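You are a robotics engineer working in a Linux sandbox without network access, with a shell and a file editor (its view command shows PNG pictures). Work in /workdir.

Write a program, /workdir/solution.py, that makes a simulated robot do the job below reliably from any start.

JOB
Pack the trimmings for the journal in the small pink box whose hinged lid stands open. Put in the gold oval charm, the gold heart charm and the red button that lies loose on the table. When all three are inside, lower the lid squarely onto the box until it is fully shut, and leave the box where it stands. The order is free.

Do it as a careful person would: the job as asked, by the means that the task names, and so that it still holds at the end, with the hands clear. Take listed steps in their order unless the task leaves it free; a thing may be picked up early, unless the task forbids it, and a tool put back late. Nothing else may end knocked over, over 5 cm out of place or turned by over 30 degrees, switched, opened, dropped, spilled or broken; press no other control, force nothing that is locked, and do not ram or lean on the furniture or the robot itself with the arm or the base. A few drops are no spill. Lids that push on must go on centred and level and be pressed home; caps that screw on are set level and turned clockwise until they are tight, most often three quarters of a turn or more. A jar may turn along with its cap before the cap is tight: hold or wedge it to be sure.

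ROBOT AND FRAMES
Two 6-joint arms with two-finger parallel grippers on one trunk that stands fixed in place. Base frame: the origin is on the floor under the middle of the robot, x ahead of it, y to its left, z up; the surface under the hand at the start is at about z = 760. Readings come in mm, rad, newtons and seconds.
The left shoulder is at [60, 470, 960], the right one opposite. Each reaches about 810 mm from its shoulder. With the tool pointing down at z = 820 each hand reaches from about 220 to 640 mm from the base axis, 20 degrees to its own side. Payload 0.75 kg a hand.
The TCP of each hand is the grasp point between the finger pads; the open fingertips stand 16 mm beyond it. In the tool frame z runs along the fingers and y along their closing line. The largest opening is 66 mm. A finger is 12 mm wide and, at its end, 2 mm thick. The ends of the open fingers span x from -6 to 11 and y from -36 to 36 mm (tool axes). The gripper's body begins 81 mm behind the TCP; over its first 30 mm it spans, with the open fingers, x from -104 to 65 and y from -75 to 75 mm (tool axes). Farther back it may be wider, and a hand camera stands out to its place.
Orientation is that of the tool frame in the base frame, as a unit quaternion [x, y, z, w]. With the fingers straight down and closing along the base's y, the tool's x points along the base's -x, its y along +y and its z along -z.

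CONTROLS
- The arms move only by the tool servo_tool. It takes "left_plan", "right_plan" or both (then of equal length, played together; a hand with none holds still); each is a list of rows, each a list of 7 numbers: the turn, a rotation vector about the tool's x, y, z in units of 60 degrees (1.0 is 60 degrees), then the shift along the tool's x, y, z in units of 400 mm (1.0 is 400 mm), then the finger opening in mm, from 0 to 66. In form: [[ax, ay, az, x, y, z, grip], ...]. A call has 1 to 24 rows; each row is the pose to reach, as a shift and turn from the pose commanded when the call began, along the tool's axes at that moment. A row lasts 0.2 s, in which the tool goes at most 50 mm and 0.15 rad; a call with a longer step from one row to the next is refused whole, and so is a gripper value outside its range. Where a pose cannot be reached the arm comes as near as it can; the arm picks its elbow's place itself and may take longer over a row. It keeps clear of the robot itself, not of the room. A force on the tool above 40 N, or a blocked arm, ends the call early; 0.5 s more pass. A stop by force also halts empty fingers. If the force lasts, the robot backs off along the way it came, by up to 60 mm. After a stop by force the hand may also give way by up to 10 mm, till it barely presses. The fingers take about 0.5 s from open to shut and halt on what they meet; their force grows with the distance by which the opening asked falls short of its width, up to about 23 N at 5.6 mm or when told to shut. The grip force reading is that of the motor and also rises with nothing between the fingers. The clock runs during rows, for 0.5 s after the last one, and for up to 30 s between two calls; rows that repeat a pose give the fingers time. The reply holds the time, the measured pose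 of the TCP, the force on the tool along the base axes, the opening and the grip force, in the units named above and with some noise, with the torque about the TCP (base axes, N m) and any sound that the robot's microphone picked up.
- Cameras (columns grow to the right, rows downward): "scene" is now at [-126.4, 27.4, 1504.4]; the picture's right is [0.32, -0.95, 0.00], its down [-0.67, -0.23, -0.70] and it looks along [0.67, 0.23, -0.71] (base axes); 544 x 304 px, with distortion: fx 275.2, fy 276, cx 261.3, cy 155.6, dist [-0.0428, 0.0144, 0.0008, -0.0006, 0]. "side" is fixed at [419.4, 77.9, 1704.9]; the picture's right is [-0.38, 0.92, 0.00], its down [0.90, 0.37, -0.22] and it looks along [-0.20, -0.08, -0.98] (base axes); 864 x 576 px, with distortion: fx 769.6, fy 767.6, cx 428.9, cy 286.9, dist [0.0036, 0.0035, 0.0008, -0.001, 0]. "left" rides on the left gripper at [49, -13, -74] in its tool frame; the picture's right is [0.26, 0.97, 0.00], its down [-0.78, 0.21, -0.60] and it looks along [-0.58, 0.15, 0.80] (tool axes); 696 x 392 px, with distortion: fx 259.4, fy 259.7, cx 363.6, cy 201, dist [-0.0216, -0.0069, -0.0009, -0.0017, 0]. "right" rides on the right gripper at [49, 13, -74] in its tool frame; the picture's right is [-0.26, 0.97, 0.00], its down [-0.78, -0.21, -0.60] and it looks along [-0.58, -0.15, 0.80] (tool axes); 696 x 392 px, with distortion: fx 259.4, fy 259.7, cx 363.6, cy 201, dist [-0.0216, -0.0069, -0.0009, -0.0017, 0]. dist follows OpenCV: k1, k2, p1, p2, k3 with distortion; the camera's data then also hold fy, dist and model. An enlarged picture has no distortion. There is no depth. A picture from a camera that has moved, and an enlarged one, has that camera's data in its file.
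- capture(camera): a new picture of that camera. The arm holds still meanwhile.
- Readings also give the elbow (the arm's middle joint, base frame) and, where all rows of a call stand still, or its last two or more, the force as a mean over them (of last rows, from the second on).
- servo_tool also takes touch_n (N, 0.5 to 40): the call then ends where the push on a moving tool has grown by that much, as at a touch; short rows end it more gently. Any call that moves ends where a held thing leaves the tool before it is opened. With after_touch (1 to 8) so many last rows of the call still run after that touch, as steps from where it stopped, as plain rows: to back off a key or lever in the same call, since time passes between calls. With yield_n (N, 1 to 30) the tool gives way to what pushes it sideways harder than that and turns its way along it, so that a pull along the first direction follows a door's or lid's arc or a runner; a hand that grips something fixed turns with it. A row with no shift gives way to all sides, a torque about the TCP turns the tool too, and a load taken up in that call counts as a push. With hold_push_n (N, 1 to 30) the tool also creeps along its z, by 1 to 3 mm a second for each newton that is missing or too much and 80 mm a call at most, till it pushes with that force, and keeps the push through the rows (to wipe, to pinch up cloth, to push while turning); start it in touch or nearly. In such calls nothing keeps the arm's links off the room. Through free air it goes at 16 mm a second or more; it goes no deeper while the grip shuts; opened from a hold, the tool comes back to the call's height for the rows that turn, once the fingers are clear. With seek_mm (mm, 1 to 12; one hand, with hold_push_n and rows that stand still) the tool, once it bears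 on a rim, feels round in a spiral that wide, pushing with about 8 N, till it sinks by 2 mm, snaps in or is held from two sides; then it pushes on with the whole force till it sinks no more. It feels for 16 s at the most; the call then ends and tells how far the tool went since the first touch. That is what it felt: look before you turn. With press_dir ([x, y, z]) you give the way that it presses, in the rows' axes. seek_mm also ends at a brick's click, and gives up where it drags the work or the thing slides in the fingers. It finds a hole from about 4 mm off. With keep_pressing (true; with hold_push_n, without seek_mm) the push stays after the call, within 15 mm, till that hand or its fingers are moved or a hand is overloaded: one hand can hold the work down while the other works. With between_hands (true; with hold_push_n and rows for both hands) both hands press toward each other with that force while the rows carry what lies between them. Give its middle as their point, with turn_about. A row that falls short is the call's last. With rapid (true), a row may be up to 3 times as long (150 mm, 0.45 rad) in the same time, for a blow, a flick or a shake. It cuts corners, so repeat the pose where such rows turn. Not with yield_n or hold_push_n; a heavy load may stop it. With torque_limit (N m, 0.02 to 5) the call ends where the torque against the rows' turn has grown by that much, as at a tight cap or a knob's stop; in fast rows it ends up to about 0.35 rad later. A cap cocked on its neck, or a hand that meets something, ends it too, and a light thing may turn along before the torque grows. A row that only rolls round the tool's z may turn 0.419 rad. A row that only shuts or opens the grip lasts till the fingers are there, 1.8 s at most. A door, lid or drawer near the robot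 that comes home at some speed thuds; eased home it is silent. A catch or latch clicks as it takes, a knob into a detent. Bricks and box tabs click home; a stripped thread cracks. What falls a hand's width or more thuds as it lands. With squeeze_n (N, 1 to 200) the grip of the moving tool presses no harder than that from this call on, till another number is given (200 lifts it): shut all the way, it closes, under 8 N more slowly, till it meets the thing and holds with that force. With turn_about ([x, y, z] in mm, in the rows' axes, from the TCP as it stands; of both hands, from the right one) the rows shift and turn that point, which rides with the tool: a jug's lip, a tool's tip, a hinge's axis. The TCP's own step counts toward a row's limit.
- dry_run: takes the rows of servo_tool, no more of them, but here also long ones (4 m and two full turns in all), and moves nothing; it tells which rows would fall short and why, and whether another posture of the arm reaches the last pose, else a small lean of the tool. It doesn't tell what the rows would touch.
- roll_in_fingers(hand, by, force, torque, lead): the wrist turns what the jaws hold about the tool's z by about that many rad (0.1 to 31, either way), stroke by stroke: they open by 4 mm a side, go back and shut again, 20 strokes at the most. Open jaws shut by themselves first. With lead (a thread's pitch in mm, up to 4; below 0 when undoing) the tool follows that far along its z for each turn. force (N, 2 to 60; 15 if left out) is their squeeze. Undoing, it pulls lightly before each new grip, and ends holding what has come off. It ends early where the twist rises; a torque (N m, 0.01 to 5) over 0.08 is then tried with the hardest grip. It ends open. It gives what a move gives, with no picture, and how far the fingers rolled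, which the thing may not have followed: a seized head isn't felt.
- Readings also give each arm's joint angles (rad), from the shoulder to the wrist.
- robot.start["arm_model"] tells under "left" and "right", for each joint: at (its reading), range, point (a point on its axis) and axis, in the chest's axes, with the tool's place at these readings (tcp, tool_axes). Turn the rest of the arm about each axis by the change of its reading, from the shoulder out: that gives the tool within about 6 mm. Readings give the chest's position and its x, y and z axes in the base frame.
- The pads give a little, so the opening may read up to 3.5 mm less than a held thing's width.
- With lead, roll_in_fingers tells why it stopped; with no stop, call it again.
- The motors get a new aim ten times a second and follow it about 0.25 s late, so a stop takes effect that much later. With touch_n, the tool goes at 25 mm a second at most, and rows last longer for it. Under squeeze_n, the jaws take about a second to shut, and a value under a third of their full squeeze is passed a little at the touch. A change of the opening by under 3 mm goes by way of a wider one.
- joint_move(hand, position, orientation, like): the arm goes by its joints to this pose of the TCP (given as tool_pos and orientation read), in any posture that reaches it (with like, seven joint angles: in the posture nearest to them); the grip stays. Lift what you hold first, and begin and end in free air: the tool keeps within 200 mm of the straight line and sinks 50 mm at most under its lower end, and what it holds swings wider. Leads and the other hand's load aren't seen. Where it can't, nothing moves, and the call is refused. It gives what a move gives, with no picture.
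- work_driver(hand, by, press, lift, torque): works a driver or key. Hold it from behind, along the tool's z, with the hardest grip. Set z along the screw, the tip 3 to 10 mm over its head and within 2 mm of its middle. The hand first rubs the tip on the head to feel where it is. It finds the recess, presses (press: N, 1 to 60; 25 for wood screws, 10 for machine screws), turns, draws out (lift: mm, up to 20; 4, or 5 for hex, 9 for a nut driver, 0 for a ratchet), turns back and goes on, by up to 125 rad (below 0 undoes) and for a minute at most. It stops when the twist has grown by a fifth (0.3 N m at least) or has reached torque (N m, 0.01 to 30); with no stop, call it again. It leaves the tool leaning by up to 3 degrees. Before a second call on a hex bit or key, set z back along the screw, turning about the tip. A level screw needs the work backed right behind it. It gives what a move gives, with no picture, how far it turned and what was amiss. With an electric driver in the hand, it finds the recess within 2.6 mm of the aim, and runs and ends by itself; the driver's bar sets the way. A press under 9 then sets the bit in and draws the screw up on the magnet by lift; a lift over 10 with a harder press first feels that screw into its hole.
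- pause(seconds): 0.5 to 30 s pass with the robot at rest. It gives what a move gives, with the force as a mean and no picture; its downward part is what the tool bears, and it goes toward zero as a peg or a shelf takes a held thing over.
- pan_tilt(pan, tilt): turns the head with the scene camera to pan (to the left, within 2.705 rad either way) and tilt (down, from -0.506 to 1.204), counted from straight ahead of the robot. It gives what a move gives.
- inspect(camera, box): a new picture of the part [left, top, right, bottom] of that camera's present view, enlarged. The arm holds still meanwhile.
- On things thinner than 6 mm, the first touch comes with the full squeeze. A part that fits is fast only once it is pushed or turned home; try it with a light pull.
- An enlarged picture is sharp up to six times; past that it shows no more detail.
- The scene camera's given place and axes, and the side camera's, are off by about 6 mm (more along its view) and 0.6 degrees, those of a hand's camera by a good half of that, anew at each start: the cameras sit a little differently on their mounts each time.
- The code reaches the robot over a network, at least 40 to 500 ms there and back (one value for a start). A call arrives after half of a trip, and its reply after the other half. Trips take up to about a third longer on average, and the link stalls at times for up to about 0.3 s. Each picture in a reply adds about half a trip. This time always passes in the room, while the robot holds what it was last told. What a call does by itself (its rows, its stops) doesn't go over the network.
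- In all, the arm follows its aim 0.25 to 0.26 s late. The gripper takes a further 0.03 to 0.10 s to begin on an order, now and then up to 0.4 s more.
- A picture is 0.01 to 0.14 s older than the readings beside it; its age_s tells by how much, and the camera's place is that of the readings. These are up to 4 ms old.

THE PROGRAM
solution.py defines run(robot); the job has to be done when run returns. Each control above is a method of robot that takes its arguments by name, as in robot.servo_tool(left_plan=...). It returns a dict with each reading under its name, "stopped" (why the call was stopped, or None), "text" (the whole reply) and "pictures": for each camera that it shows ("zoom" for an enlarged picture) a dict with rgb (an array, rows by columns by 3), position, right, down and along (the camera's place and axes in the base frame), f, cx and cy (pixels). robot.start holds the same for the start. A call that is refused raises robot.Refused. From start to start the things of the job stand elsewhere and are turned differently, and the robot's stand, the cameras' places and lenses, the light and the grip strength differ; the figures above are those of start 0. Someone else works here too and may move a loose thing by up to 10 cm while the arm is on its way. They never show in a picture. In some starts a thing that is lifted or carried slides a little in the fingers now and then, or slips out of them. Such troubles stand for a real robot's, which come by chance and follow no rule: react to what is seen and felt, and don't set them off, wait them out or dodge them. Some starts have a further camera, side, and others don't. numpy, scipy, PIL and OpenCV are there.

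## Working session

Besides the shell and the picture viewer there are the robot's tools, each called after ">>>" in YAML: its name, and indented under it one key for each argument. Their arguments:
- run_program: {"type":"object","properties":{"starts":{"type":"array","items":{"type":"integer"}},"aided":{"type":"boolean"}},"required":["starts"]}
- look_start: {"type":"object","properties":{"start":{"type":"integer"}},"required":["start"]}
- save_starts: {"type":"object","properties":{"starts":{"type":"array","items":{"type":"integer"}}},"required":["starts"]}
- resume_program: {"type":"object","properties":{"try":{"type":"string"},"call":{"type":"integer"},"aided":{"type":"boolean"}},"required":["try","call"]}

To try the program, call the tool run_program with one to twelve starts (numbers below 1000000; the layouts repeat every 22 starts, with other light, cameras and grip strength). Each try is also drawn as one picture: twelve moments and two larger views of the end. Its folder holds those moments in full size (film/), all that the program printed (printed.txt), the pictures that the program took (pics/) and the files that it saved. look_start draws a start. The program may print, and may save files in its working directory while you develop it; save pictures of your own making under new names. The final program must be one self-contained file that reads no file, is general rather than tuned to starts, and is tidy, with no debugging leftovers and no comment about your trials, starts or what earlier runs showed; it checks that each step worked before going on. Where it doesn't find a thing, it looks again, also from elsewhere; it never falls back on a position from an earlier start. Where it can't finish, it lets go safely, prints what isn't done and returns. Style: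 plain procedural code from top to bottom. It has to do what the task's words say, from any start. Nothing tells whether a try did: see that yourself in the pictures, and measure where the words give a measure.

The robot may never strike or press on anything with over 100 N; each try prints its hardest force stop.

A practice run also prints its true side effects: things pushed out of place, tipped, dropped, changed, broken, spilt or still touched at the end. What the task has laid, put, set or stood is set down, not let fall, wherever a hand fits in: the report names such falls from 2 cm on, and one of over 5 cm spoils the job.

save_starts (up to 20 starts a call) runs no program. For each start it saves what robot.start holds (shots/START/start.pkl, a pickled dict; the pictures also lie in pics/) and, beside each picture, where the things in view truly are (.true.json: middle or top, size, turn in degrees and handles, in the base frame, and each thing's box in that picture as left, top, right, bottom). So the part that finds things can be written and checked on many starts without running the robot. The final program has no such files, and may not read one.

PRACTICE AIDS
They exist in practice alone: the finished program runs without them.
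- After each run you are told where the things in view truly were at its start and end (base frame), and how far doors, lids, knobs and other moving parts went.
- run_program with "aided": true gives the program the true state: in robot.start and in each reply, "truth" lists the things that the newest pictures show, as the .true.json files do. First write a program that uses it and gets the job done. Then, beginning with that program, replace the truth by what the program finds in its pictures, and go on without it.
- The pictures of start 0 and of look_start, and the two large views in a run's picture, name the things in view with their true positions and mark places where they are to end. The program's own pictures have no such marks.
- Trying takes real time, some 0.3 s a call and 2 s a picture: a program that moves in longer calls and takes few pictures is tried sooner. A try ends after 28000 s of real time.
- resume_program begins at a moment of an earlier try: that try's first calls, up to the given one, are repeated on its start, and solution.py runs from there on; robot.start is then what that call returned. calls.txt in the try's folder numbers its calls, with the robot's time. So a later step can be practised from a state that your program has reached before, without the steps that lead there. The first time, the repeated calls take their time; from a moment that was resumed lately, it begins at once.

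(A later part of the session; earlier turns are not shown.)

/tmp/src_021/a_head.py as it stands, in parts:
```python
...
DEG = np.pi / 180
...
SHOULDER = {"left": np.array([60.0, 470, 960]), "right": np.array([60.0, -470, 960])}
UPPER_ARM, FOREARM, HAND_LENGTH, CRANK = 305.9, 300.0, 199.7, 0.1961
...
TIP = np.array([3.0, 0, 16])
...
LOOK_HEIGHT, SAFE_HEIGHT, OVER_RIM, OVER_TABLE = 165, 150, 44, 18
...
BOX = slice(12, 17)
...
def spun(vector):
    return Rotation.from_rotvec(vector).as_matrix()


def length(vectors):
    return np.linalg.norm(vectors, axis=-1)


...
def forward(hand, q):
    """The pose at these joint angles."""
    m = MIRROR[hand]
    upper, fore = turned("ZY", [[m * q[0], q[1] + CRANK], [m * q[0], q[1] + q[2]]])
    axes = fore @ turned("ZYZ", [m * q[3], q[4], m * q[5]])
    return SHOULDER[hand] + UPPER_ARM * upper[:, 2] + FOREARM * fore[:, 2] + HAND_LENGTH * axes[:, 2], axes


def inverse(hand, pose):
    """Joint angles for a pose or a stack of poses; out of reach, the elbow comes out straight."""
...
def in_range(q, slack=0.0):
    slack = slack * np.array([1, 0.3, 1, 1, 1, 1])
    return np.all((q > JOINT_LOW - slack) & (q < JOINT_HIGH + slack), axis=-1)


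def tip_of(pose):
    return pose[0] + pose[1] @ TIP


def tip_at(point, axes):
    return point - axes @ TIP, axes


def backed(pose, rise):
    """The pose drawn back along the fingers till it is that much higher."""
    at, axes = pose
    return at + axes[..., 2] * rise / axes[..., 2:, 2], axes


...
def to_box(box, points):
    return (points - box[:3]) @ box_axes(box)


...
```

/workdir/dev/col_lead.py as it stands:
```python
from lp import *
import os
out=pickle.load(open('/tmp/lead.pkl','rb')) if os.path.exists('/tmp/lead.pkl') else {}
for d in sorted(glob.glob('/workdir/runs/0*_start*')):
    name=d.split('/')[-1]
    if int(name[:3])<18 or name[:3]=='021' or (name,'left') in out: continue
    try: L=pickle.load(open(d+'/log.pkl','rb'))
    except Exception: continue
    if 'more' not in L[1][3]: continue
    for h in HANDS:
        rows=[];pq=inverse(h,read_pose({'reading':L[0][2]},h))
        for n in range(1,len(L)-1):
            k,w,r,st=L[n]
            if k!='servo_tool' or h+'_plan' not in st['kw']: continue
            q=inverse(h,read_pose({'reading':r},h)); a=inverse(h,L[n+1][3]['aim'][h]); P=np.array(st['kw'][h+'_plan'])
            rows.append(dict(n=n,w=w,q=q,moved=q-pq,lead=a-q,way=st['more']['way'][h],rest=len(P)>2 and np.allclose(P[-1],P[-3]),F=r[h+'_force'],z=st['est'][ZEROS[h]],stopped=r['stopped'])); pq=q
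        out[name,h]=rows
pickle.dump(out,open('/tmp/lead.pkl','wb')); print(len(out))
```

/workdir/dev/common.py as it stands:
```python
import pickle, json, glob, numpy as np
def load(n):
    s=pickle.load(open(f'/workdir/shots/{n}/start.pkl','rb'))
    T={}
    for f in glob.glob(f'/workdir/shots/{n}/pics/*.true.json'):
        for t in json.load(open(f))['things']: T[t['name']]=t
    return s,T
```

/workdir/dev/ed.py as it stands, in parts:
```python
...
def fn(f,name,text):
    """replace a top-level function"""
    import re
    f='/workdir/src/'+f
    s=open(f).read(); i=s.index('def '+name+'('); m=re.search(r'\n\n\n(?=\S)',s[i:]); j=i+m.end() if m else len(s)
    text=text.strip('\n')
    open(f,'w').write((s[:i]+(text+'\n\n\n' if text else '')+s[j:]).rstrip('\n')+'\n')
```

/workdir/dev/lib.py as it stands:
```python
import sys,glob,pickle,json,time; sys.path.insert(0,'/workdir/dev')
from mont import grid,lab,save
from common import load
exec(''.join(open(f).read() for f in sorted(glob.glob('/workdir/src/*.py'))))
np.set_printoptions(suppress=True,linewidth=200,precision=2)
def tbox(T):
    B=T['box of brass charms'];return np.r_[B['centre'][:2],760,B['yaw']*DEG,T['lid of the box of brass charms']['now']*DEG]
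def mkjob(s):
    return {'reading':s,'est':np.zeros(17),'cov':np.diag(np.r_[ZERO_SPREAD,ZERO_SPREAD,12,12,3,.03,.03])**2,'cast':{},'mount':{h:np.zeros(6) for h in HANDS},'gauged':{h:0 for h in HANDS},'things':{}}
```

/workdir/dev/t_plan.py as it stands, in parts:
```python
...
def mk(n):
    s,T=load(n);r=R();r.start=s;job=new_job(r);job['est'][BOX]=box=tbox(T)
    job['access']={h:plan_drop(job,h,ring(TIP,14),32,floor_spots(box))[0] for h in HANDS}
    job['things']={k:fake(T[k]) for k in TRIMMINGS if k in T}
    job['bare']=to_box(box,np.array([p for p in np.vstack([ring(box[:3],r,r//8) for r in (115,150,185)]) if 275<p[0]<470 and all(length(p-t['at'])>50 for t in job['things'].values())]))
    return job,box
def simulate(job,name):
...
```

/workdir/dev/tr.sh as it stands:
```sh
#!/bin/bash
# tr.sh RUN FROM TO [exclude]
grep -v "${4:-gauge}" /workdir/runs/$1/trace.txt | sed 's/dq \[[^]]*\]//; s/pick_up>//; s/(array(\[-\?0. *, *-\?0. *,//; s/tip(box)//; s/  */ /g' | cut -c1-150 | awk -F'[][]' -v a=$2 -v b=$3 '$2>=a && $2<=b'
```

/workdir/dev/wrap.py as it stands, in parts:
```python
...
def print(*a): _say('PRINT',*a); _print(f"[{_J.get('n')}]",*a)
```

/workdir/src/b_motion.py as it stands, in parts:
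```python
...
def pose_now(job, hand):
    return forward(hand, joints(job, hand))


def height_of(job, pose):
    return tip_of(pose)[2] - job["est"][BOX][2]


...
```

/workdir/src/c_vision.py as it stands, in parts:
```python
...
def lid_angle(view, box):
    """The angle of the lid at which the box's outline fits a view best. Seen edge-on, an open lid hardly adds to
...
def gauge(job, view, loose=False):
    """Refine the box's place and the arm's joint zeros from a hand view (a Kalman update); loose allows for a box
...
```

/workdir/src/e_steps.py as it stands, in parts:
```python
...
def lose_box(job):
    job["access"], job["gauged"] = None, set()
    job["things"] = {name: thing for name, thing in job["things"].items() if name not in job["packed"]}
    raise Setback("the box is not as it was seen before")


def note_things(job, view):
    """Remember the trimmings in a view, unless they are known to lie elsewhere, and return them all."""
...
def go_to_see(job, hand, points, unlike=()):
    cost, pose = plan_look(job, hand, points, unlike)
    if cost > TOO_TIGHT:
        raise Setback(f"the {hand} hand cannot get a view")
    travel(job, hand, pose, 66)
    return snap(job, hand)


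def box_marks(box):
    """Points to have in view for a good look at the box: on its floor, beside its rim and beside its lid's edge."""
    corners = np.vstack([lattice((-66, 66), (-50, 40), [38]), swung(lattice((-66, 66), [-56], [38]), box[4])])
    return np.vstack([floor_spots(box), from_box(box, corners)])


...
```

>>> run_program:
  starts: [240,241,285,246,251,274,255,242]

```text
start 240: the program ran to its end; ended at 336 s after 157 calls; force stops 0; side effects: none; picture: runs/023_start240/film.png
truly, at the start (base frame, mm): oval charm middle [475.0, 203.0, 761.0], turned 121.0 degrees; box of brass charms middle [360.0, 30.0, 778.0], turned 26.0 degrees; heart charm middle [366.0, -166.0, 761.0], turned -153.0 degrees; button middle [313.0, -148.0, 762.0], turned -30.0 degrees; lid of the box of brass charms middle [334.0, 84.0, 842.0], turned to 105.0 degrees (shut 0.0, open 105.0); square acrylic block middle [552.0, -271.0, 770.0], turned -77.0 degrees; long lettering stamp middle [552.0, -271.0, 764.0], turned 103.0 degrees; pink ledger card middle [615.0, -67.0, 763.0], turned -82.0 degrees; scrap paper sheet middle [655.0, -28.0, 763.0], its own corners [[522.0, 119.0, 763.0], [565.0, -204.0, 763.0], [789.0, -174.0, 763.0], [746.0, 149.0, 763.0]], 100% lying open; black ink pad middle [659.0, -259.0, 771.0], turned -74.0 degrees
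truly, at the end (base frame, mm): oval charm middle [373.0, 33.0, 765.0], turned 23.0 degrees; box of brass charms middle [358.0, 33.0, 778.0], turned 26.0 degrees; heart charm middle [381.0, 60.0, 765.0], turned 147.0 degrees; button middle [345.0, 38.0, 766.0], turned 15.0 degrees; lid of the box of brass charms middle [360.0, 30.0, 799.0], turned to -0.0 degrees (shut 0.0, open 105.0); square acrylic block middle [552.0, -271.0, 770.0], turned -77.0 degrees; ink pad lid middle [614.0, -378.0, 766.0], turned -4.0 degrees; long lettering stamp middle [552.0, -271.0, 764.0], turned 103.0 degrees; manila tag middle [535.0, 705.0, 760.0], turned -82.0 degrees; white tag middle [540.0, -710.0, 760.0], turned -96.0 degrees
truly, parts that move: lid of the box of brass charms turns from 0 (shut) to 105 (open) degrees: 105 at the start, -0 to 105 on the way, -0 at the end
[157] The trimmings are in the box and its lid is shut.

start 241: the program ran to its end; ended at 519 s after 234 calls; force stops 0; side effects: none; picture: runs/023_start241/film.png
truly, at the start (base frame, mm): oval charm middle [354.0, 112.0, 761.0], turned 13.0 degrees; box of brass charms middle [454.0, 82.0, 778.0], turned 104.0 degrees; heart charm middle [399.0, -130.0, 761.0], turned 9.0 degrees; button middle [266.0, -104.0, 762.0], turned 54.0 degrees; lid of the box of brass charms middle [396.0, 68.0, 842.0], turned to 105.0 degrees (shut 0.0, open 105.0); square acrylic block middle [552.0, -222.0, 770.0], turned -77.0 degrees; long lettering stamp middle [552.0, -222.0, 764.0], turned 103.0 degrees; pink ledger card middle [615.0, -17.0, 763.0], turned -82.0 degrees; black ink pad middle [659.0, -209.0, 771.0], turned -74.0 degrees; scrap paper sheet middle [656.0, 22.0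, 763.0], its own corners [[522.0, 169.0, 763.0], [565.0, -154.0, 763.0], [789.0, -124.0, 763.0], [746.0, 199.0, 763.0]], 100% lying open; ink pad lid middle [614.0, -328.0, 766.0], turned -4.0 degrees
truly, at the end (base frame, mm): oval charm middle [446.0, 57.0, 765.0], turned -59.0 degrees; box of brass charms middle [447.0, 85.0, 778.0], turned 105.0 degrees; heart charm middle [439.0, 92.0, 765.0], turned 16.0 degrees; button middle [459.0, 79.0, 766.0], turned -9.0 degrees; lid of the box of brass charms middle [451.0, 86.0, 799.0], turned to -0.0 degrees (shut 0.0, open 105.0); white tag middle [540.0, -660.0, 760.0], turned -96.0 degrees; ink pad lid middle [614.0, -328.0, 766.0], turned -4.0 degrees; manila tag middle [535.0, 755.0, 760.0], turned -82.0 degrees; square acrylic block middle [552.0, -222.0, 770.0], turned -77.0 degrees; long lettering stamp middle [552.0, -222.0, 764.0], turned 103.0 degrees; heat tool switch middle [660.0, -671.0, 820.0], slid to 0.0 (shut 0.0, open 12.0)
truly, parts that move: lid of the box of brass charms turns from 0 (shut) to 105 (open) degrees: 105 at the start, -0 to 105 on the way, -0 at the end; heat tool switch slides from 0 (shut) to 12 (open) mm: 0 at the start, 0 to 0 on the way, 0 at the end
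[23] Setback: the oval charm is not where it was seen
[234] The trimmings are in the box and its lid is shut.

start 285: the program ran to its end; ended at 472 s after 245 calls; force stops 0; side effects: none; picture: runs/023_start285/film.png
truly, at the start (base frame, mm): oval charm middle [354.0, 112.0, 761.0], turned 13.0 degrees; box of brass charms middle [454.0, 82.0, 778.0], turned 104.0 degrees; heart charm middle [399.0, -130.0, 761.0], turned 9.0 degrees; button middle [266.0, -104.0, 762.0], turned 54.0 degrees; lid of the box of brass charms middle [396.0, 68.0, 842.0], turned to 105.0 degrees (shut 0.0, open 105.0); square acrylic block middle [552.0, -221.0, 770.0], turned -77.0 degrees; long lettering stamp middle [552.0, -221.0, 764.0], turned 103.0 degrees; pink ledger card middle [615.0, -17.0, 763.0], turned -82.0 degrees; black ink pad middle [659.0, -209.0, 771.0], turned -74.0 degrees; ink pad lid middle [614.0, -328.0, 766.0], turned -4.0 degrees; scrap paper sheet middle [655.0, 22.0, 763.0], its own corners [[522.0, 169.0, 763.0], [565.0, -154.0, 763.0], [789.0, -124.0, 763.0], [746.0, 199.0, 763.0]], 100% lying open
truly, at the end (base frame, mm): oval charm middle [445.0, 54.0, 765.0], turned 119.0 degrees; box of brass charms middle [448.0, 84.0, 778.0], turned 105.0 degrees; heart charm middle [441.0, 93.0, 765.0], turned 153.0 degrees; button middle [468.0, 71.0, 766.0], turned -170.0 degrees; lid of the box of brass charms middle [452.0, 85.0, 799.0], turned to -0.0 degrees (shut 0.0, open 105.0); white tag middle [540.0, -660.0, 760.0], turned -96.0 degrees; ink pad lid middle [614.0, -328.0, 766.0], turned -4.0 degrees; manila tag middle [535.0, 755.0, 760.0], turned -82.0 degrees; square acrylic block middle [552.0,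 -221.0, 770.0], turned -77.0 degrees; long lettering stamp middle [552.0, -221.0, 764.0], turned 103.0 degrees; heat tool switch middle [660.0, -671.0, 820.0], slid to 0.0 (shut 0.0, open 12.0)
truly, parts that move: lid of the box of brass charms turns from 0 (shut) to 105 (open) degrees: 105 at the start, -0 to 105 on the way, -0 at the end; heat tool switch slides from 0 (shut) to 12 (open) mm: 0 at the start, 0 to 0 on the way, 0 at the end
[23] Setback: the oval charm is not where it was seen
[245] The trimmings are in the box and its lid is shut.

start 246: the program ran to its end; ended at 312 s after 182 calls; force stops 0; side effects: none; picture: runs/023_start246/film.png
truly, at the start (base frame, mm): oval charm middle [504.0, 213.0, 761.0], turned -29.0 degrees; box of brass charms middle [446.0, 85.0, 778.0], turned 60.0 degrees; heart charm middle [413.0, -210.0, 761.0], turned 33.0 degrees; button middle [326.0, -175.0, 762.0], turned 20.0 degrees; lid of the box of brass charms middle [394.0, 115.0, 842.0], turned to 105.0 degrees (shut 0.0, open 105.0); square acrylic block middle [552.0, -171.0, 770.0], turned -77.0 degrees; long lettering stamp middle [552.0, -171.0, 764.0], turned 103.0 degrees; ink pad lid middle [614.0, -278.0, 766.0], turned -4.0 degrees; black ink pad middle [659.0, -159.0, 771.0], turned -74.0 degrees; pink ledger card middle [615.0, 33.0, 763.0], turned -82.0 degrees
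truly, at the end (base frame, mm): oval charm middle [431.0, 58.0, 765.0], turned -113.0 degrees; box of brass charms middle [440.0, 84.0, 778.0], turned 58.0 degrees; heart charm middle [456.0, 114.0, 765.0], turned -56.0 degrees; button middle [448.0, 87.0, 766.0], turned -103.0 degrees; lid of the box of brass charms middle [443.0, 82.0, 799.0], turned to -0.0 degrees (shut 0.0, open 105.0); white tag middle [540.0, -610.0, 760.0], turned -96.0 degrees; heat tool switch middle [660.0, -621.0, 820.0], slid to 0.0 (shut 0.0, open 12.0); ink pad lid middle [614.0, -278.0, 766.0], turned -4.0 degrees; heat tool middle [660.0, -608.0, 788.0], turned -90.0 degrees; kraft backing card middle [535.0, -750.0, 760.0], turned -86.0 degrees
truly, parts that move: lid of the box of brass charms turns from 0 (shut) to 105 (open) degrees: 105 at the start, -0 to 105 on the way, -0 at the end; heat tool switch slides from 0 (shut) to 12 (open) mm: 0 at the start, 0 to 0 on the way, 0 at the end
[182] The trimmings are in the box and its lid is shut.

start 251: the program ran to its end; ended at 684 s after 370 calls; force stops 0; side effects: none; picture: runs/023_start251/film.png
truly, at the start (base frame, mm): oval charm middle [377.0, 147.0, 761.0], turned 65.0 degrees; box of brass charms middle [449.0, -10.0, 778.0], turned 64.0 degrees; heart charm middle [396.0, -170.0, 761.0], turned -1.0 degrees; button middle [333.0, -112.0, 762.0], turned -39.0 degrees; lid of the box of brass charms middle [395.0, 16.0, 842.0], turned to 105.0 degrees (shut 0.0, open 105.0); square acrylic block middle [552.0, -272.0, 770.0], turned -77.0 degrees; long lettering stamp middle [552.0, -272.0, 764.0], turned 103.0 degrees; pink ledger card middle [615.0, -67.0, 763.0], turned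 -82.0 degrees; scrap paper sheet middle [655.0, -28.0, 763.0], its own corners [[522.0, 119.0, 763.0], [565.0, -204.0, 763.0], [789.0, -174.0, 763.0], [746.0, 149.0, 763.0]], 100% lying open
truly, at the end (base frame, mm): oval charm middle [449.0, 22.0, 765.0], turned 55.0 degrees; box of brass charms middle [446.0, -9.0, 778.0], turned 63.0 degrees; heart charm middle [472.0, 11.0, 767.0], turned 143.0 degrees; button middle [439.0, -3.0, 766.0], turned -146.0 degrees; lid of the box of brass charms middle [450.0, -11.0, 799.0], turned to -0.0 degrees (shut 0.0, open 105.0); white tag middle [540.0, -710.0, 760.0], turned -96.0 degrees; manila tag middle [535.0, 705.0, 760.0], turned -82.0 degrees; ink pad lid middle [614.0, -378.0, 766.0], turned -4.0 degrees; square acrylic block middle [552.0, -272.0, 770.0], turned -77.0 degrees; long lettering stamp middle [552.0, -272.0, 764.0], turned 103.0 degrees
truly, parts that move: lid of the box of brass charms turns from 0 (shut) to 105 (open) degrees: 105 at the start, -0 to 105 on the way, -0 at the end; heat tool switch slides from 0 (shut) to 12 (open) mm: 0 at the start, 0 to 0 on the way, 0 at the end
[77] Setback: the right arm stopped short: stopped in row 7 (right hand): the held thing left the tool; the commanded pose is now the measured one
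[77] Setback: the oval charm slipped out of the fingers
[117] Setback: the heart charm is not where it was seen
[370] The trimmings are in the box and its lid is shut.

start 274: the program ran to its end; ended at 494 s after 288 calls; force stops 0; side effects: none; picture: runs/023_start274/film.png
truly, at the start (base frame, mm): oval charm middle [431.0, 214.0, 761.0], turned -136.0 degrees; box of brass charms middle [454.0, 22.0, 778.0], turned 101.0 degrees; heart charm middle [356.0, -50.0, 761.0], turned -153.0 degrees; button middle [268.0, -113.0, 762.0], turned -118.0 degrees; lid of the box of brass charms middle [395.0, 11.0, 842.0], turned to 105.0 degrees (shut 0.0, open 105.0); square acrylic block middle [552.0, -171.0, 770.0], turned -77.0 degrees; long lettering stamp middle [552.0, -171.0, 764.0], turned 103.0 degrees; pink ledger card middle [615.0, 33.0, 763.0], turned -82.0 degrees; scrap paper sheet middle [655.0, 72.0, 763.0], its own corners [[522.0, 219.0, 763.0], [565.0, -104.0, 763.0], [789.0, -74.0, 763.0], [746.0, 249.0, 763.0]], 100% lying open; ink pad lid middle [614.0, -278.0, 766.0], turned -4.0 degrees; black ink pad middle [659.0, -159.0, 771.0], turned -74.0 degrees
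truly, at the end (base frame, mm): oval charm middle [452.0, -5.0, 765.0], turned -57.0 degrees; box of brass charms middle [450.0, 25.0, 778.0], turned 102.0 degrees; heart charm middle [471.0, -6.0, 767.0], turned 35.0 degrees; button middle [456.0, 32.0, 766.0], turned 109.0 degrees; lid of the box of brass charms middle [454.0, 25.0, 799.0], turned to -0.0 degrees (shut 0.0, open 105.0); white tag middle [540.0, -610.0, 760.0], turned -96.0 degrees; heat tool switch middle [660.0, -621.0, 820.0], slid to 0.0 (shut 0.0, open 12.0); heat tool cord middle [462.0, -796.0, 765.0]; kraft backing card middle [535.0, -750.0, 760.0], turned -86.0 degrees; heat tool middle [660.0, -608.0, 788.0], turned -90.0 degrees; ink pad lid middle [614.0, -278.0, 766.0], turned -4.0 degrees
truly, parts that move: lid of the box of brass charms turns from 0 (shut) to 105 (open) degrees: 105 at the start, -0 to 105 on the way, -0 at the end; heat tool switch slides from 0 (shut) to 12 (open) mm: 0 at the start, 0 to 0 on the way, 0 at the end
[288] The trimmings are in the box and its lid is shut.

start 255: the program ran to its end; ended at 420 s after 215 calls; force stops 0; side effects: none; picture: runs/023_start255/film.png
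truly, at the start (base frame, mm): oval charm middle [478.0, 232.0, 761.0], turned -25.0 degrees; box of brass charms middle [363.0, -2.0, 778.0], turned 153.0 degrees; heart charm middle [395.0, -184.0, 761.0], turned 44.0 degrees; button middle [462.0, -160.0, 762.0], turned 133.0 degrees; lid of the box of brass charms middle [336.0, -56.0, 842.0], turned to 105.0 degrees (shut 0.0, open 105.0); square acrylic block middle [552.0, -172.0, 770.0], turned -77.0 degrees; long lettering stamp middle [552.0, -172.0, 764.0], turned 103.0 degrees; pink ledger card middle [616.0, 33.0, 763.0], turned -82.0 degrees; ink pad lid middle [614.0, -278.0, 766.0], turned -4.0 degrees; scrap paper sheet middle [656.0, 72.0, 763.0], its own corners [[522.0, 219.0, 763.0], [565.0, -104.0, 763.0], [789.0, -74.0, 763.0], [746.0, 249.0, 763.0]], 100% lying open; black ink pad middle [659.0, -159.0, 771.0], turned -74.0 degrees; 11 Janvier 1896 date stamp middle [744.0, 284.0, 769.0], turned -80.0 degrees; craft mat middle [749.0, 66.0, 761.0], turned -90.0 degrees; small monogram stamp middle [728.0, -199.0, 764.0], turned -106.0 degrees; No 7 number stamp middle [741.0, 328.0, 769.0], turned -80.0 degrees
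truly, at the end (base frame, mm): oval charm middle [381.0, -21.0, 765.0], turned 170.0 degrees; box of brass charms middle [362.0, -2.0, 778.0], turned 154.0 degrees; heart charm middle [351.0, 10.0, 765.0], turned -155.0 degrees; button middle [381.0, 6.0, 766.0], turned 115.0 degrees; lid of the box of brass charms middle [364.0, 2.0, 799.0], turned to -0.0 degrees (shut 0.0, open 105.0); white tag middle [540.0, -610.0, 760.0], turned -96.0 degrees; heat tool switch middle [660.0, -621.0, 820.0], slid to 0.0 (shut 0.0, open 12.0); ink pad lid middle [614.0, -278.0, 766.0], turned -4.0 degrees; heat tool middle [660.0, -608.0, 788.0], turned -90.0 degrees; heat tool cord middle [462.0, -796.0, 765.0]; kraft backing card middle [535.0, -750.0, 760.0], turned -86.0 degrees
truly, parts that move: lid of the box of brass charms turns from 0 (shut) to 105 (open) degrees: 105 at the start, -0 to 105 on the way, -0 at the end; heat tool switch slides from 0 (shut) to 12 (open) mm: 0 at the start, 0 to 0 on the way, 0 at the end
[133] Setback: the box is not as it was seen before
[184] Setback: the box is not as it was seen before
[215] The trimmings are in the box and its lid is shut.

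start 242: the program ran to its end; ended at 290 s after 163 calls; force stops 3, the hardest at 40 N; side effects: none; picture: runs/023_start242/film.png
truly, at the start (base frame, mm): oval charm middle [373.0, 187.0, 761.0], turned -171.0 degrees; box of brass charms middle [414.0, -7.0, 778.0], turned 68.0 degrees; heart charm middle [461.0, -195.0, 761.0], turned 48.0 degrees; button middle [404.0, -151.0, 762.0], turned 116.0 degrees; lid of the box of brass charms middle [359.0, 16.0, 842.0], turned to 105.0 degrees (shut 0.0, open 105.0); square acrylic block middle [552.0, -172.0, 770.0], turned -77.0 degrees; long lettering stamp middle [552.0, -172.0, 764.0], turned 103.0 degrees; pink ledger card middle [616.0, 33.0, 763.0], turned -82.0 degrees; ink pad lid middle [614.0, -278.0, 766.0], turned -4.0 degrees; scrap paper sheet middle [656.0, 72.0, 763.0], its own corners [[522.0, 219.0, 763.0], [565.0, -104.0, 763.0], [789.0, -74.0, 763.0], [746.0, 249.0, 763.0]], 100% lying open; black ink pad middle [659.0, -159.0, 771.0], turned -74.0 degrees
truly, at the end (base frame, mm): oval charm middle [405.0, -39.0, 765.0], turned -100.0 degrees; box of brass charms middle [410.0, -6.0, 778.0], turned 67.0 degrees; heart charm middle [417.0, 17.0, 765.0], turned -37.0 degrees; button middle [394.0, -10.0, 766.0], turned 176.0 degrees; lid of the box of brass charms middle [414.0, -8.0, 799.0], turned to -0.0 degrees (shut 0.0, open 105.0); white tag middle [540.0, -610.0, 760.0], turned -96.0 degrees; heat tool switch middle [660.0, -621.0, 820.0], slid to 0.0 (shut 0.0, open 12.0); heat tool middle [660.0, -608.0, 788.0], turned -90.0 degrees; heat tool cord middle [462.0, -796.0, 765.0]; kraft backing card middle [535.0, -750.0, 760.0], turned -86.0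 degrees; ink pad lid middle [614.0, -278.0, 766.0], turned -4.0 degrees
truly, parts that move: lid of the box of brass charms turns from 0 (shut) to 105 (open) degrees: 105 at the start, -0 to 105 on the way, -0 at the end; heat tool switch slides from 0 (shut) to 12 (open) mm: 0 at the start, 0 to 0 on the way, 0 at the end
[22] Setback: the oval charm is not where it was seen
[54] Setback: the left arm stopped short: stopped in row 2 (left hand): the force on the tool passed its limit at 40 N (the readings are from after the stop); the commanded pose is now the measured one
[57] Setback: the left arm stopped short: stopped in row 3 (left hand): the force on the tool passed its limit at 40 N (the readings are from after the stop); the commanded pose is now the measured one
[58] Setback: the left arm stopped short: stopped in row 3 (left hand): the force on the tool passed its limit at 40 N (the readings are from after the stop); the commanded pose is now the measured one
[163] The trimmings are in the box and its lid is shut.
```

```bash
cd /workdir/dev; ./tr.sh 023_start242 49 64 "seen\|TEXT\|PRINT"; echo; grep "gauge" ../runs/023_start255/trace.txt | awk -F'[][]' '$2>=100' | sed 's/  */ /g' | cut -c1-130
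```

```text
[49] put_down>glide l 4 [-17. -10.5 38.7] err [-0.2 -0.8 3. ] F [7.2, -5.7, 4.8] g 16.8 clr 18 
[50] put_down>glide l 4 [-22.6 -5.6 17.6] err [-2.2 2.5 -4.1] F [-21.7, 24.2, 3.9] g 16.8 clr 9 
[51] put_down>glide l 2 [-29.8 -8.5 12.3] err [ 0.7 -1.1 -0.5] F [-7.7, 10.6, 4.2] g 16.8 clr 8 
[52] put_down l (26,) [-30.5 -9.9 12.3] F [10.0, -8.8, 3.3] g 26.0 0.1
[53] put_down>rise>glide l 5 [ 2.9 -13.8 66.8] err [-2.4 2.4 -3.2] F [-6.6, 4.6, -8.6] g 26.2 clr 32 
[55] get_clear>rise>glide l 7 [ 46.3 -23.2 147.9] err [-2.7 -0.7 -2.1] F [-19.5, 15.1, -5.9] g 66.0 clr 76 
[56] locate>bring_in>park>rise>glide l 2 [ 59.7 -26. 172.7] err [0.3 1. 2.7] F [-24.7, 18.6, -7.0] g 66.0 clr 89 
[57] plan_pick left inf 20 43.0 {} litter 0
[57] plan_slide inf 56 [50. 0. 0.] left 0.0s
[57] plan_pick right 0.1 0 40.0 {} litter 0
[58] plan_pick left inf 20 43.0 {} litter 0
[58] plan_slide inf 56 [50. 0. 0.] left 0.0s
[58] plan_pick right 0.1 0 40.0 {} litter 0
[59] locate>bring_in>park l 17 [417.6 256.2 276.5] err [ 8.4 -2.3 10.6] F [14.5, -1.6, 6.8] g 66.0 clr 234 
[61] locate>bring_in>go_to_see>travel r 19 [ -8.8 41.1 167.4] err [-4.1 1.9 2.7] F [-10.9, -20.7, -2.9] g 66.0 clr 31 
[63] locate>bring_in>go_to_see>travel r 17 [-33.4 25.1 164.2] err [-1. 0.7 -1.3] F [12.0, 18.6, 0.0] g 66.0 clr 51 

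[101] gauge {} None share None [358.4 2.4 760.6 154.5 105.1] [-0.2 0.3 -0.6 1.9 0.9 -2. ]
[103] gauge {} None share None [358.4 2.4 760.6 154.5 105.1] [-0.2 0.3 -0.6 1.9 0.9 -2. ]
[105] gauge {} None share None [358.4 2.4 760.6 154.5 105.1] [-0.2 0.3 -0.6 1.9 0.9 -2. ]
[113] gauge {} None share None [358.4 2.4 760.6 154.5 105.1] [-0.2 0.3 -0.6 1.9 0.9 -2. ]
[120] gauge {} True share 0.98 [358.9 1.8 760.5 154.2 104.9] [-0.2 0.3 -0.7 1.9 0.9 -2. ]
[127] gauge {} True share 0.97 [358.8 1.9 760.5 154.3 105.3] [-0.2 0.3 -0.7 1.8 0.9 -2. ]
[133] gauge {'loose': np.True_} False share 0.48 [358.8 1.9 760.5 154.3 88.4] [-0.6 -0.4 0.3 4. 0.2 0. ]
[133] gauge {'loose': True} False share 0.48 [358.8 1.9 760.5 154.3 88.4] [-0.6 -0.4 0.3 4. 0.2 0. ]
[151] gauge {'loose': True} True share 1.0 [356.2 -6.3 760.3 152.9 104.6] [-0.7 -0.3 0.2 4. 0.3 -0.1]
[151] gauge {'loose': False} True share 0.95 [355.3 -7.1 759.8 153.1 104.3] [-0.8 -0.2 0.1 4. 0.3 0.1]
[151] gauge {'loose': False} True share 0.96 [355.9 -7.1 759.1 153. 104.1] [-0.8 -0.2 0.1 4.1 0.2 0.1]
[151] gauge {'loose': False} True share 1.0 [355.9 -7.5 759. 152.9 104.5] [-0.8 -0.1 0.1 4.1 0.2 0. ]
[154] gauge {'loose': np.False_} True share 0.77 [355.4 -7.6 758.2 153.4 102.8] [-0.7 -0.1 0.2 3.9 0.3 0.2]
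[156] gauge {'loose': np.False_} True share 0.75 [355.2 -7. 757.5 153.5 102.8] [-0.7 -0.1 0.2 3.8 0.3 0.3]
[159] gauge {} True share 0.97 [355.3 -5.9 757.5 153.1 105. ] [-0.7 -0.1 0.2 3.8 0.3 0.3]
[161] gauge {} True share 0.95 [355.8 -5.8 757.8 153. 105.2] [-0.7 -0.1 0.2 3.8 0.3 0.3]
[163] gauge {} True share 0.88 [356.2 -6.2 758.1 153. 105.1] [-0.7 -0.1 0.2 3.9 0.2 0.2]
[184] gauge {'loose': np.True_} False share 0.33 [356.2 -6.2 758.1 153. 0. ] [-0.7 -0.1 0.2 3.9 0.2 0.2]
[184] gauge {'loose': True} False share 0.33 [356.2 -6.2 758.1 153. 0. ] [-0.7 -0.1 0.2 3.9 0.2 0.2]
[197] gauge {'loose': True} True share 0.95 [355.4 -7.1 758.5 153. -1. ] [-0.7 -0.2 0.3 3.9 0.2 0.2]
[197] gauge {'loose': False} True share 1.0 [355.2 -6.9 758. 152.7 -0.1] [-0.7 -0.2 0.3 3.8 0.1 0.3]
[197] gauge {'loose': False} True share 0.89 [355.2 -7.4 758.1 152.7 0.1] [-0.7 -0.1 0.2 3.8 0.2 0.3]
[197] gauge {'loose': False} True share 0.99 [355.9 -8.2 758. 152.6 -0. ] [-0.7 -0. 0.1 3.9 0.2 0.1]
[199] gauge {'loose': np.False_} True share 0.99 [355.6 -7.6 758.3 152.8 -0.9] [-0.7 -0. 0.1 3.9 0.2 0.1]
[211] gauge {'loose': np.False_} True share 0.98 [355.2 -6.7 758.6 152.9 -1.3] [-0.7 -0.1 0.1 3.9 0.2 0.1]
[213] gauge {'loose': np.False_} True share 0.92 [355.2 -6.8 758.7 153. 0.2] [-0.8 -0. 0. 4. 0.2 0.1]
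```

```bash
cd /workdir/dev; export OMP_NUM_THREADS=1; python lp.py 023_start255 2 1 133 184
```

```text
(no output)
```

View /workdir/dev/m.png

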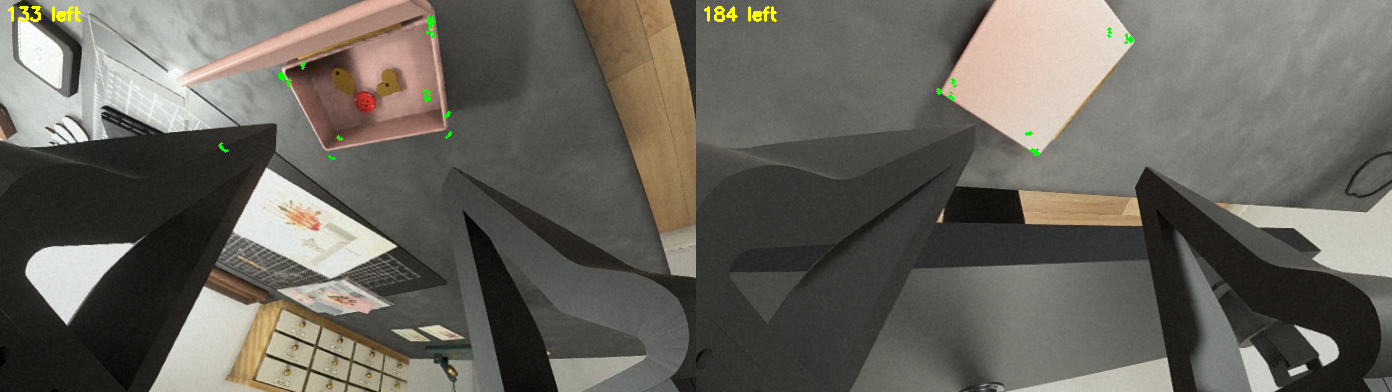

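```bash
cd /workdir/dev; export OMP_NUM_THREADS=1; python - <<'E'
from ed import *
fn('e_steps.py','view_box','''
def view_box(job, hand, unlike=()):
    """Look at the box from above and make sure of its place and of the lid's angle; returns the trimmings seen."""
    box = job["est"][BOX].copy()
    for _ in range(2):
        view = go_to_see(job, hand, box_marks(box), unlike)
        angle = lid_angle(view, box)
        swung_on = abs(angle - box[4]) > 12 * DEG
        if swung_on:
            job["est"][BOX][4] = angle
        if gauge(job, view, loose=swung_on) or gauge(job, view, loose=True):
            return note_things(job, view)
        job["est"][BOX], unlike = box, [*unlike, view["joints"]]
    lose_box(job)
''')
E
python col_lead.py; python - <<'E'
from lp import *
D=pickle.load(open('/tmp/lead.pkl','rb'))
for r in D['023_start242','left']:
    if 50<=r['n']<=59: print(r['n'],r['q'],r['F'],r['w'][-20:])
A=[(length(np.array(r['F'])),k,r) for k,rows in D.items() for r in rows if 'touch' not in r['w'] and 'slide' not in r['w']]
A.sort(key=lambda a:-a[0])
for f,k,r in A[:14]: print(round(f),k,r['n'],r['q'],r['w'][-25:])
Q=np.array([a[2]['q'] for a in A]);F=np.array([a[0] for a in A])
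for k,rows in D.items():
    for r in rows:
        if r['stopped'] and 'force' in r['stopped']: print('STOP',k,r['n'],r['q'])
for lo,hi in ((0,.55),(.55,.65),(.65,.75),(.75,.85),(.85,1),(1,1.2),(1.2,1.5),(1.5,3)):
    m=(Q[:,2]>=lo)&(Q[:,2]<hi)
    if m.any(): print(lo,hi,m.sum(),np.percentile(F[m],[50,90,99,100]))
E
```

```text
112
50 [0.81 1.13 0.68 0.48 1.27 0.52] [-21.7, 24.2, 3.9] put_down>glide
51 [0.82 1.16 0.63 0.47 1.27 0.52] [-7.7, 10.6, 4.2] put_down>glide
52 [0.82 1.16 0.63 0.47 1.27 0.53] [10.0, -8.8, 3.3] put_down>set_grip
53 [0.77 1.05 0.67 0.46 1.37 0.52] [-6.6, 4.6, -8.6] put_down>rise>glide
54 [0.77 1.05 0.67 0.46 1.37 0.52] [-8.2, 7.5, 0.1] put_down>set_grip
55 [0.69 0.96 0.58 0.46 1.56 0.55] [-19.5, 15.1, -5.9] get_clear>rise>glide
56 [0.67 0.96 0.49 0.46 1.64 0.56] [-24.7, 18.6, -7.0] g_in>park>rise>glide
57 [0.65 0.92 0.55 0.44 1.63 0.54] [-28.0, 20.9, -7.3] locate>bring_in>park
58 [0.63 0.88 0.58 0.43 1.63 0.52] [-8.2, 7.3, 1.0] locate>bring_in>park
59 [-0.   -0.29  1.91 -0.05  1.49 -0.05] [14.5, -1.6, 6.8] locate>bring_in>park
40 ('020_start221', 'left') 187 [0.92 1.07 0.76 0.16 1.2  2.11] up>pinch_up>home_in>glide
38 ('020_start221', 'left') 180 [0.87 0.91 0.58 0.15 1.55 2.12] pick_up>travel
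38 ('018_start109', 'left') 225 [0.51 0.9  1.03 0.65 1.28 2.18] shut_lid>lead_lid_down
38 ('018_start110', 'left') 50 [0.61 0.97 0.54 0.55 1.63 0.52] >bring_in>park>rise>glide
37 ('023_start242', 'left') 47 [0.78 1.07 0.68 0.46 1.32 0.52] put_down
36 ('023_start246', 'right') 146 [0.9  1.12 0.7  0.23 0.89 1.37] put_down>glide
36 ('019_start114', 'left') 184 [ 0.97  1.04  0.77  0.14  1.23 -0.62] ck_up>pinch_up>rise>glide
36 ('018_start110', 'right') 125 [ 0.78  0.93  0.53  0.26  1.7  -1.99] get_clear>rise>glide
36 ('020_start224', 'right') 146 [ 0.88  1.15  0.67  0.4   0.78 -1.37] put_down>glide
36 ('023_start240', 'left') 36 [0.68 1.01 0.77 0.2  1.57 0.07] put_down
36 ('023_start246', 'right') 117 [0.88 1.14 0.72 0.43 0.72 1.58] put_down>glide
36 ('023_start242', 'left') 57 [0.65 0.92 0.55 0.44 1.63 0.54] k_up>locate>bring_in>park
36 ('023_start242', 'right') 130 [ 0.78  0.9   0.6   0.26  1.65 -2.01] get_clear>rise>glide
35 ('020_start224', 'left') 235 [0.72 0.92 0.53 0.14 1.74 0.23] get_clear>rise>glide
STOP ('018_start109', 'left') 226 [0.51 0.9  1.03 0.65 1.28 2.18]
STOP ('020_start221', 'left') 201 [0.91 1.06 0.73 0.16 1.23 2.12]
STOP ('023_start242', 'left') 54 [0.77 1.05 0.67 0.46 1.37 0.52]
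STOP ('023_start242', 'left') 57 [0.65 0.92 0.55 0.44 1.63 0.54]
STOP ('023_start242', 'left') 58 [0.63 0.88 0.58 0.43 1.63 0.52]
0 0.55 54 [30.49 33.62 36.8  37.71]
0.55 0.65 42 [31.03 35.2  37.3  38.41]
0.65 0.75 102 [22.46 33.21 36.18 37.46]
0.75 0.85 233 [17.5  31.38 35.53 39.52]
0.85 1 795 [17.86 28.12 32.37 34.52]
1 1.2 1557 [20.15 25.51 29.12 37.71]
1.2 1.5 2196 [16.22 22.33 25.08 32.7 ]
1.5 3 2442 [13.23 18.4  20.96 23.36]
```

```bash
cd /workdir/dev; export OMP_NUM_THREADS=1; cat > t_strain.py <<'E'
import lib,t_plan
from t_plan import *
if sys.argv[1]=='new':
    _s=lib.strain
    lib.strain=lambda q:_s(q)+(np.maximum(0.85-q[...,2],0)/0.09)**2
_c=plan_carry
def pc(job,h,g,rim):
    q=[inverse(h,backed(g,z))[2] for z in (-40,110)]+[inverse(h,pose_now(job,h))[2]]
    t_plan.Q.append('%s%.2f/%.2f/%.2f'%(h[0],*q) if min(q)<0.85 else h[0]); return []
t_plan.plan_carry=pc
for n in (0,4,6,9,10,21,17):
    t_plan.Q=[]
    job,box=mk(n); o=[simulate(job,k) for k in list(job['things'])]
    print(n,t_plan.Q,[np.int32(to_box(box,t['at'])[:2]).tolist() for t in job['things'].values()],'FAIL' in ''.join(o),flush=True)
E
python t_strain.py old > /tmp/a.txt 2>&1 & python t_strain.py new; wait; echo old; cat /tmp/a.txt
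```

```text
0 ['l0.79/0.77/1.80', 'r', 'r0.88/0.59/1.56'] [[-28, -10], [25, 2], [-3, 9]] False
4 ['l0.90/0.52/1.31', 'r0.81/1.52/1.70', 'r', 'l0.98/0.42/1.24'] [[-16, -9], [33, -3], [8, 5]] False
6 ['l0.82/1.01/1.21', 'r0.81/1.03/1.32', 'r'] [[-34, -5], [27, 1], [-1, -4]] False
9 ['l', 'r', 'r', 'r0.84/0.68/1.65'] [[25, 9], [28, -18], [-4, 9]] False
10 ['l', 'l0.84/0.62/1.03', 'l'] [[-27, 4], [8, 3], [-25, 1]] False
21 ['l', 'r', 'l1.02/0.71/1.32', 'l'] [[-27, 7], [10, 0], [-17, -13]] False
17 ['r1.74/1.38/0.79', 'r', 'r'] [[27, 2], [-14, 4], [6, -13]] False
old
0 ['l0.69/0.55/1.80', 'r', 'r0.88/0.59/1.56'] [[-29, -7], [25, 2], [-3, 9]] False
4 ['l0.90/0.52/1.31', 'r0.71/1.39/1.70', 'r', 'l0.99/0.40/1.24'] [[-16, -9], [31, -1], [6, 8]] False
6 ['l0.70/0.82/1.21', 'r0.75/0.93/1.32', 'r0.67/0.59/1.55'] [[-27, -7], [27, 4], [0, 5]] False
9 ['l', 'r', 'r', 'r0.76/0.48/1.65'] [[25, 9], [28, -18], [-2, 13]] False
10 ['l', 'l0.84/0.62/1.03', 'l'] [[-27, 4], [8, 3], [-25, 1]] False
21 ['l', 'r', 'l1.02/0.71/1.32', 'l'] [[-27, 7], [10, 0], [-17, -13]] False
17 ['r1.74/1.38/0.78', 'r', 'r'] [[27, 2], [-14, 4], [6, -13]] False
```

```bash
cd /workdir/dev; export OMP_NUM_THREADS=1; python - <<'E'
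from ed import *
fn('b_motion.py','raised','''
def eased(hand, pose):
    """The pose, leant a little about the fingertips if the elbow is so straight that friction would read as a blow."""
    wrist = pose[0] - HAND_LENGTH * pose[1][:, 2] - SHOULDER[hand]
    lean = np.clip(length(wrist) - 575, 0, 30) / (HAND_LENGTH + TIP[2])
    return tip_at(tip_of(pose), spun(lean * np.cross(pose[1][:, 2], wrist / length(wrist))) @ pose[1])


def raised(job, hand, pose, height):
    """The pose drawn back along the fingers till their tips are that high over the table, or as high as can be."""
    poses = [backed(pose, by) for by in np.arange(height - height_of(job, pose), 0, -10)]
    if height >= SAFE_HEIGHT:
        poses = [eased(hand, higher) for higher in poses]
    return next((higher for higher in poses if in_range(inverse(hand, higher), 0.12)), pose)
''')
fn('d_plan.py','strain','''
def strain(q):
    """The cost of postures: infinite out of the joints' ranges, high near a stretched elbow or a straight wrist."""
    shortfalls = np.maximum([1.1, 0.85, 0.6] - q[..., [2, 2, 4]], 0) / [0.25, 0.1, 0.2]
    return np.where(in_range(q), np.sum(shortfalls ** 2, axis=-1) + 0.04 * q[..., 5] ** 2, np.inf)
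''')
E
python - <<'E'
from lib import *
job={'est':np.r_[np.zeros(12),400,0,760,0,0]}
for q in ([0.77,1.05,0.67,0.46,1.37,0.52],[0.88,1.14,0.72,0.43,0.72,1.58]):
    p=forward('left',np.array(q)); r=raised(job,'left',p,170); print(inverse('left',r),tip_of(p),tip_of(r))
E
cd ..; dev/build.sh wrap
```

```text
[0.67 0.78 0.83 0.47 1.39 0.48] [423.24 -15.11 819.88] [454.51  28.88 930.  ]
[0.77 0.5  1.39 0.52 0.74 1.41] [ 460.76 -112.11  776.63] [433.86   4.31 930.  ]
1605 lines
```

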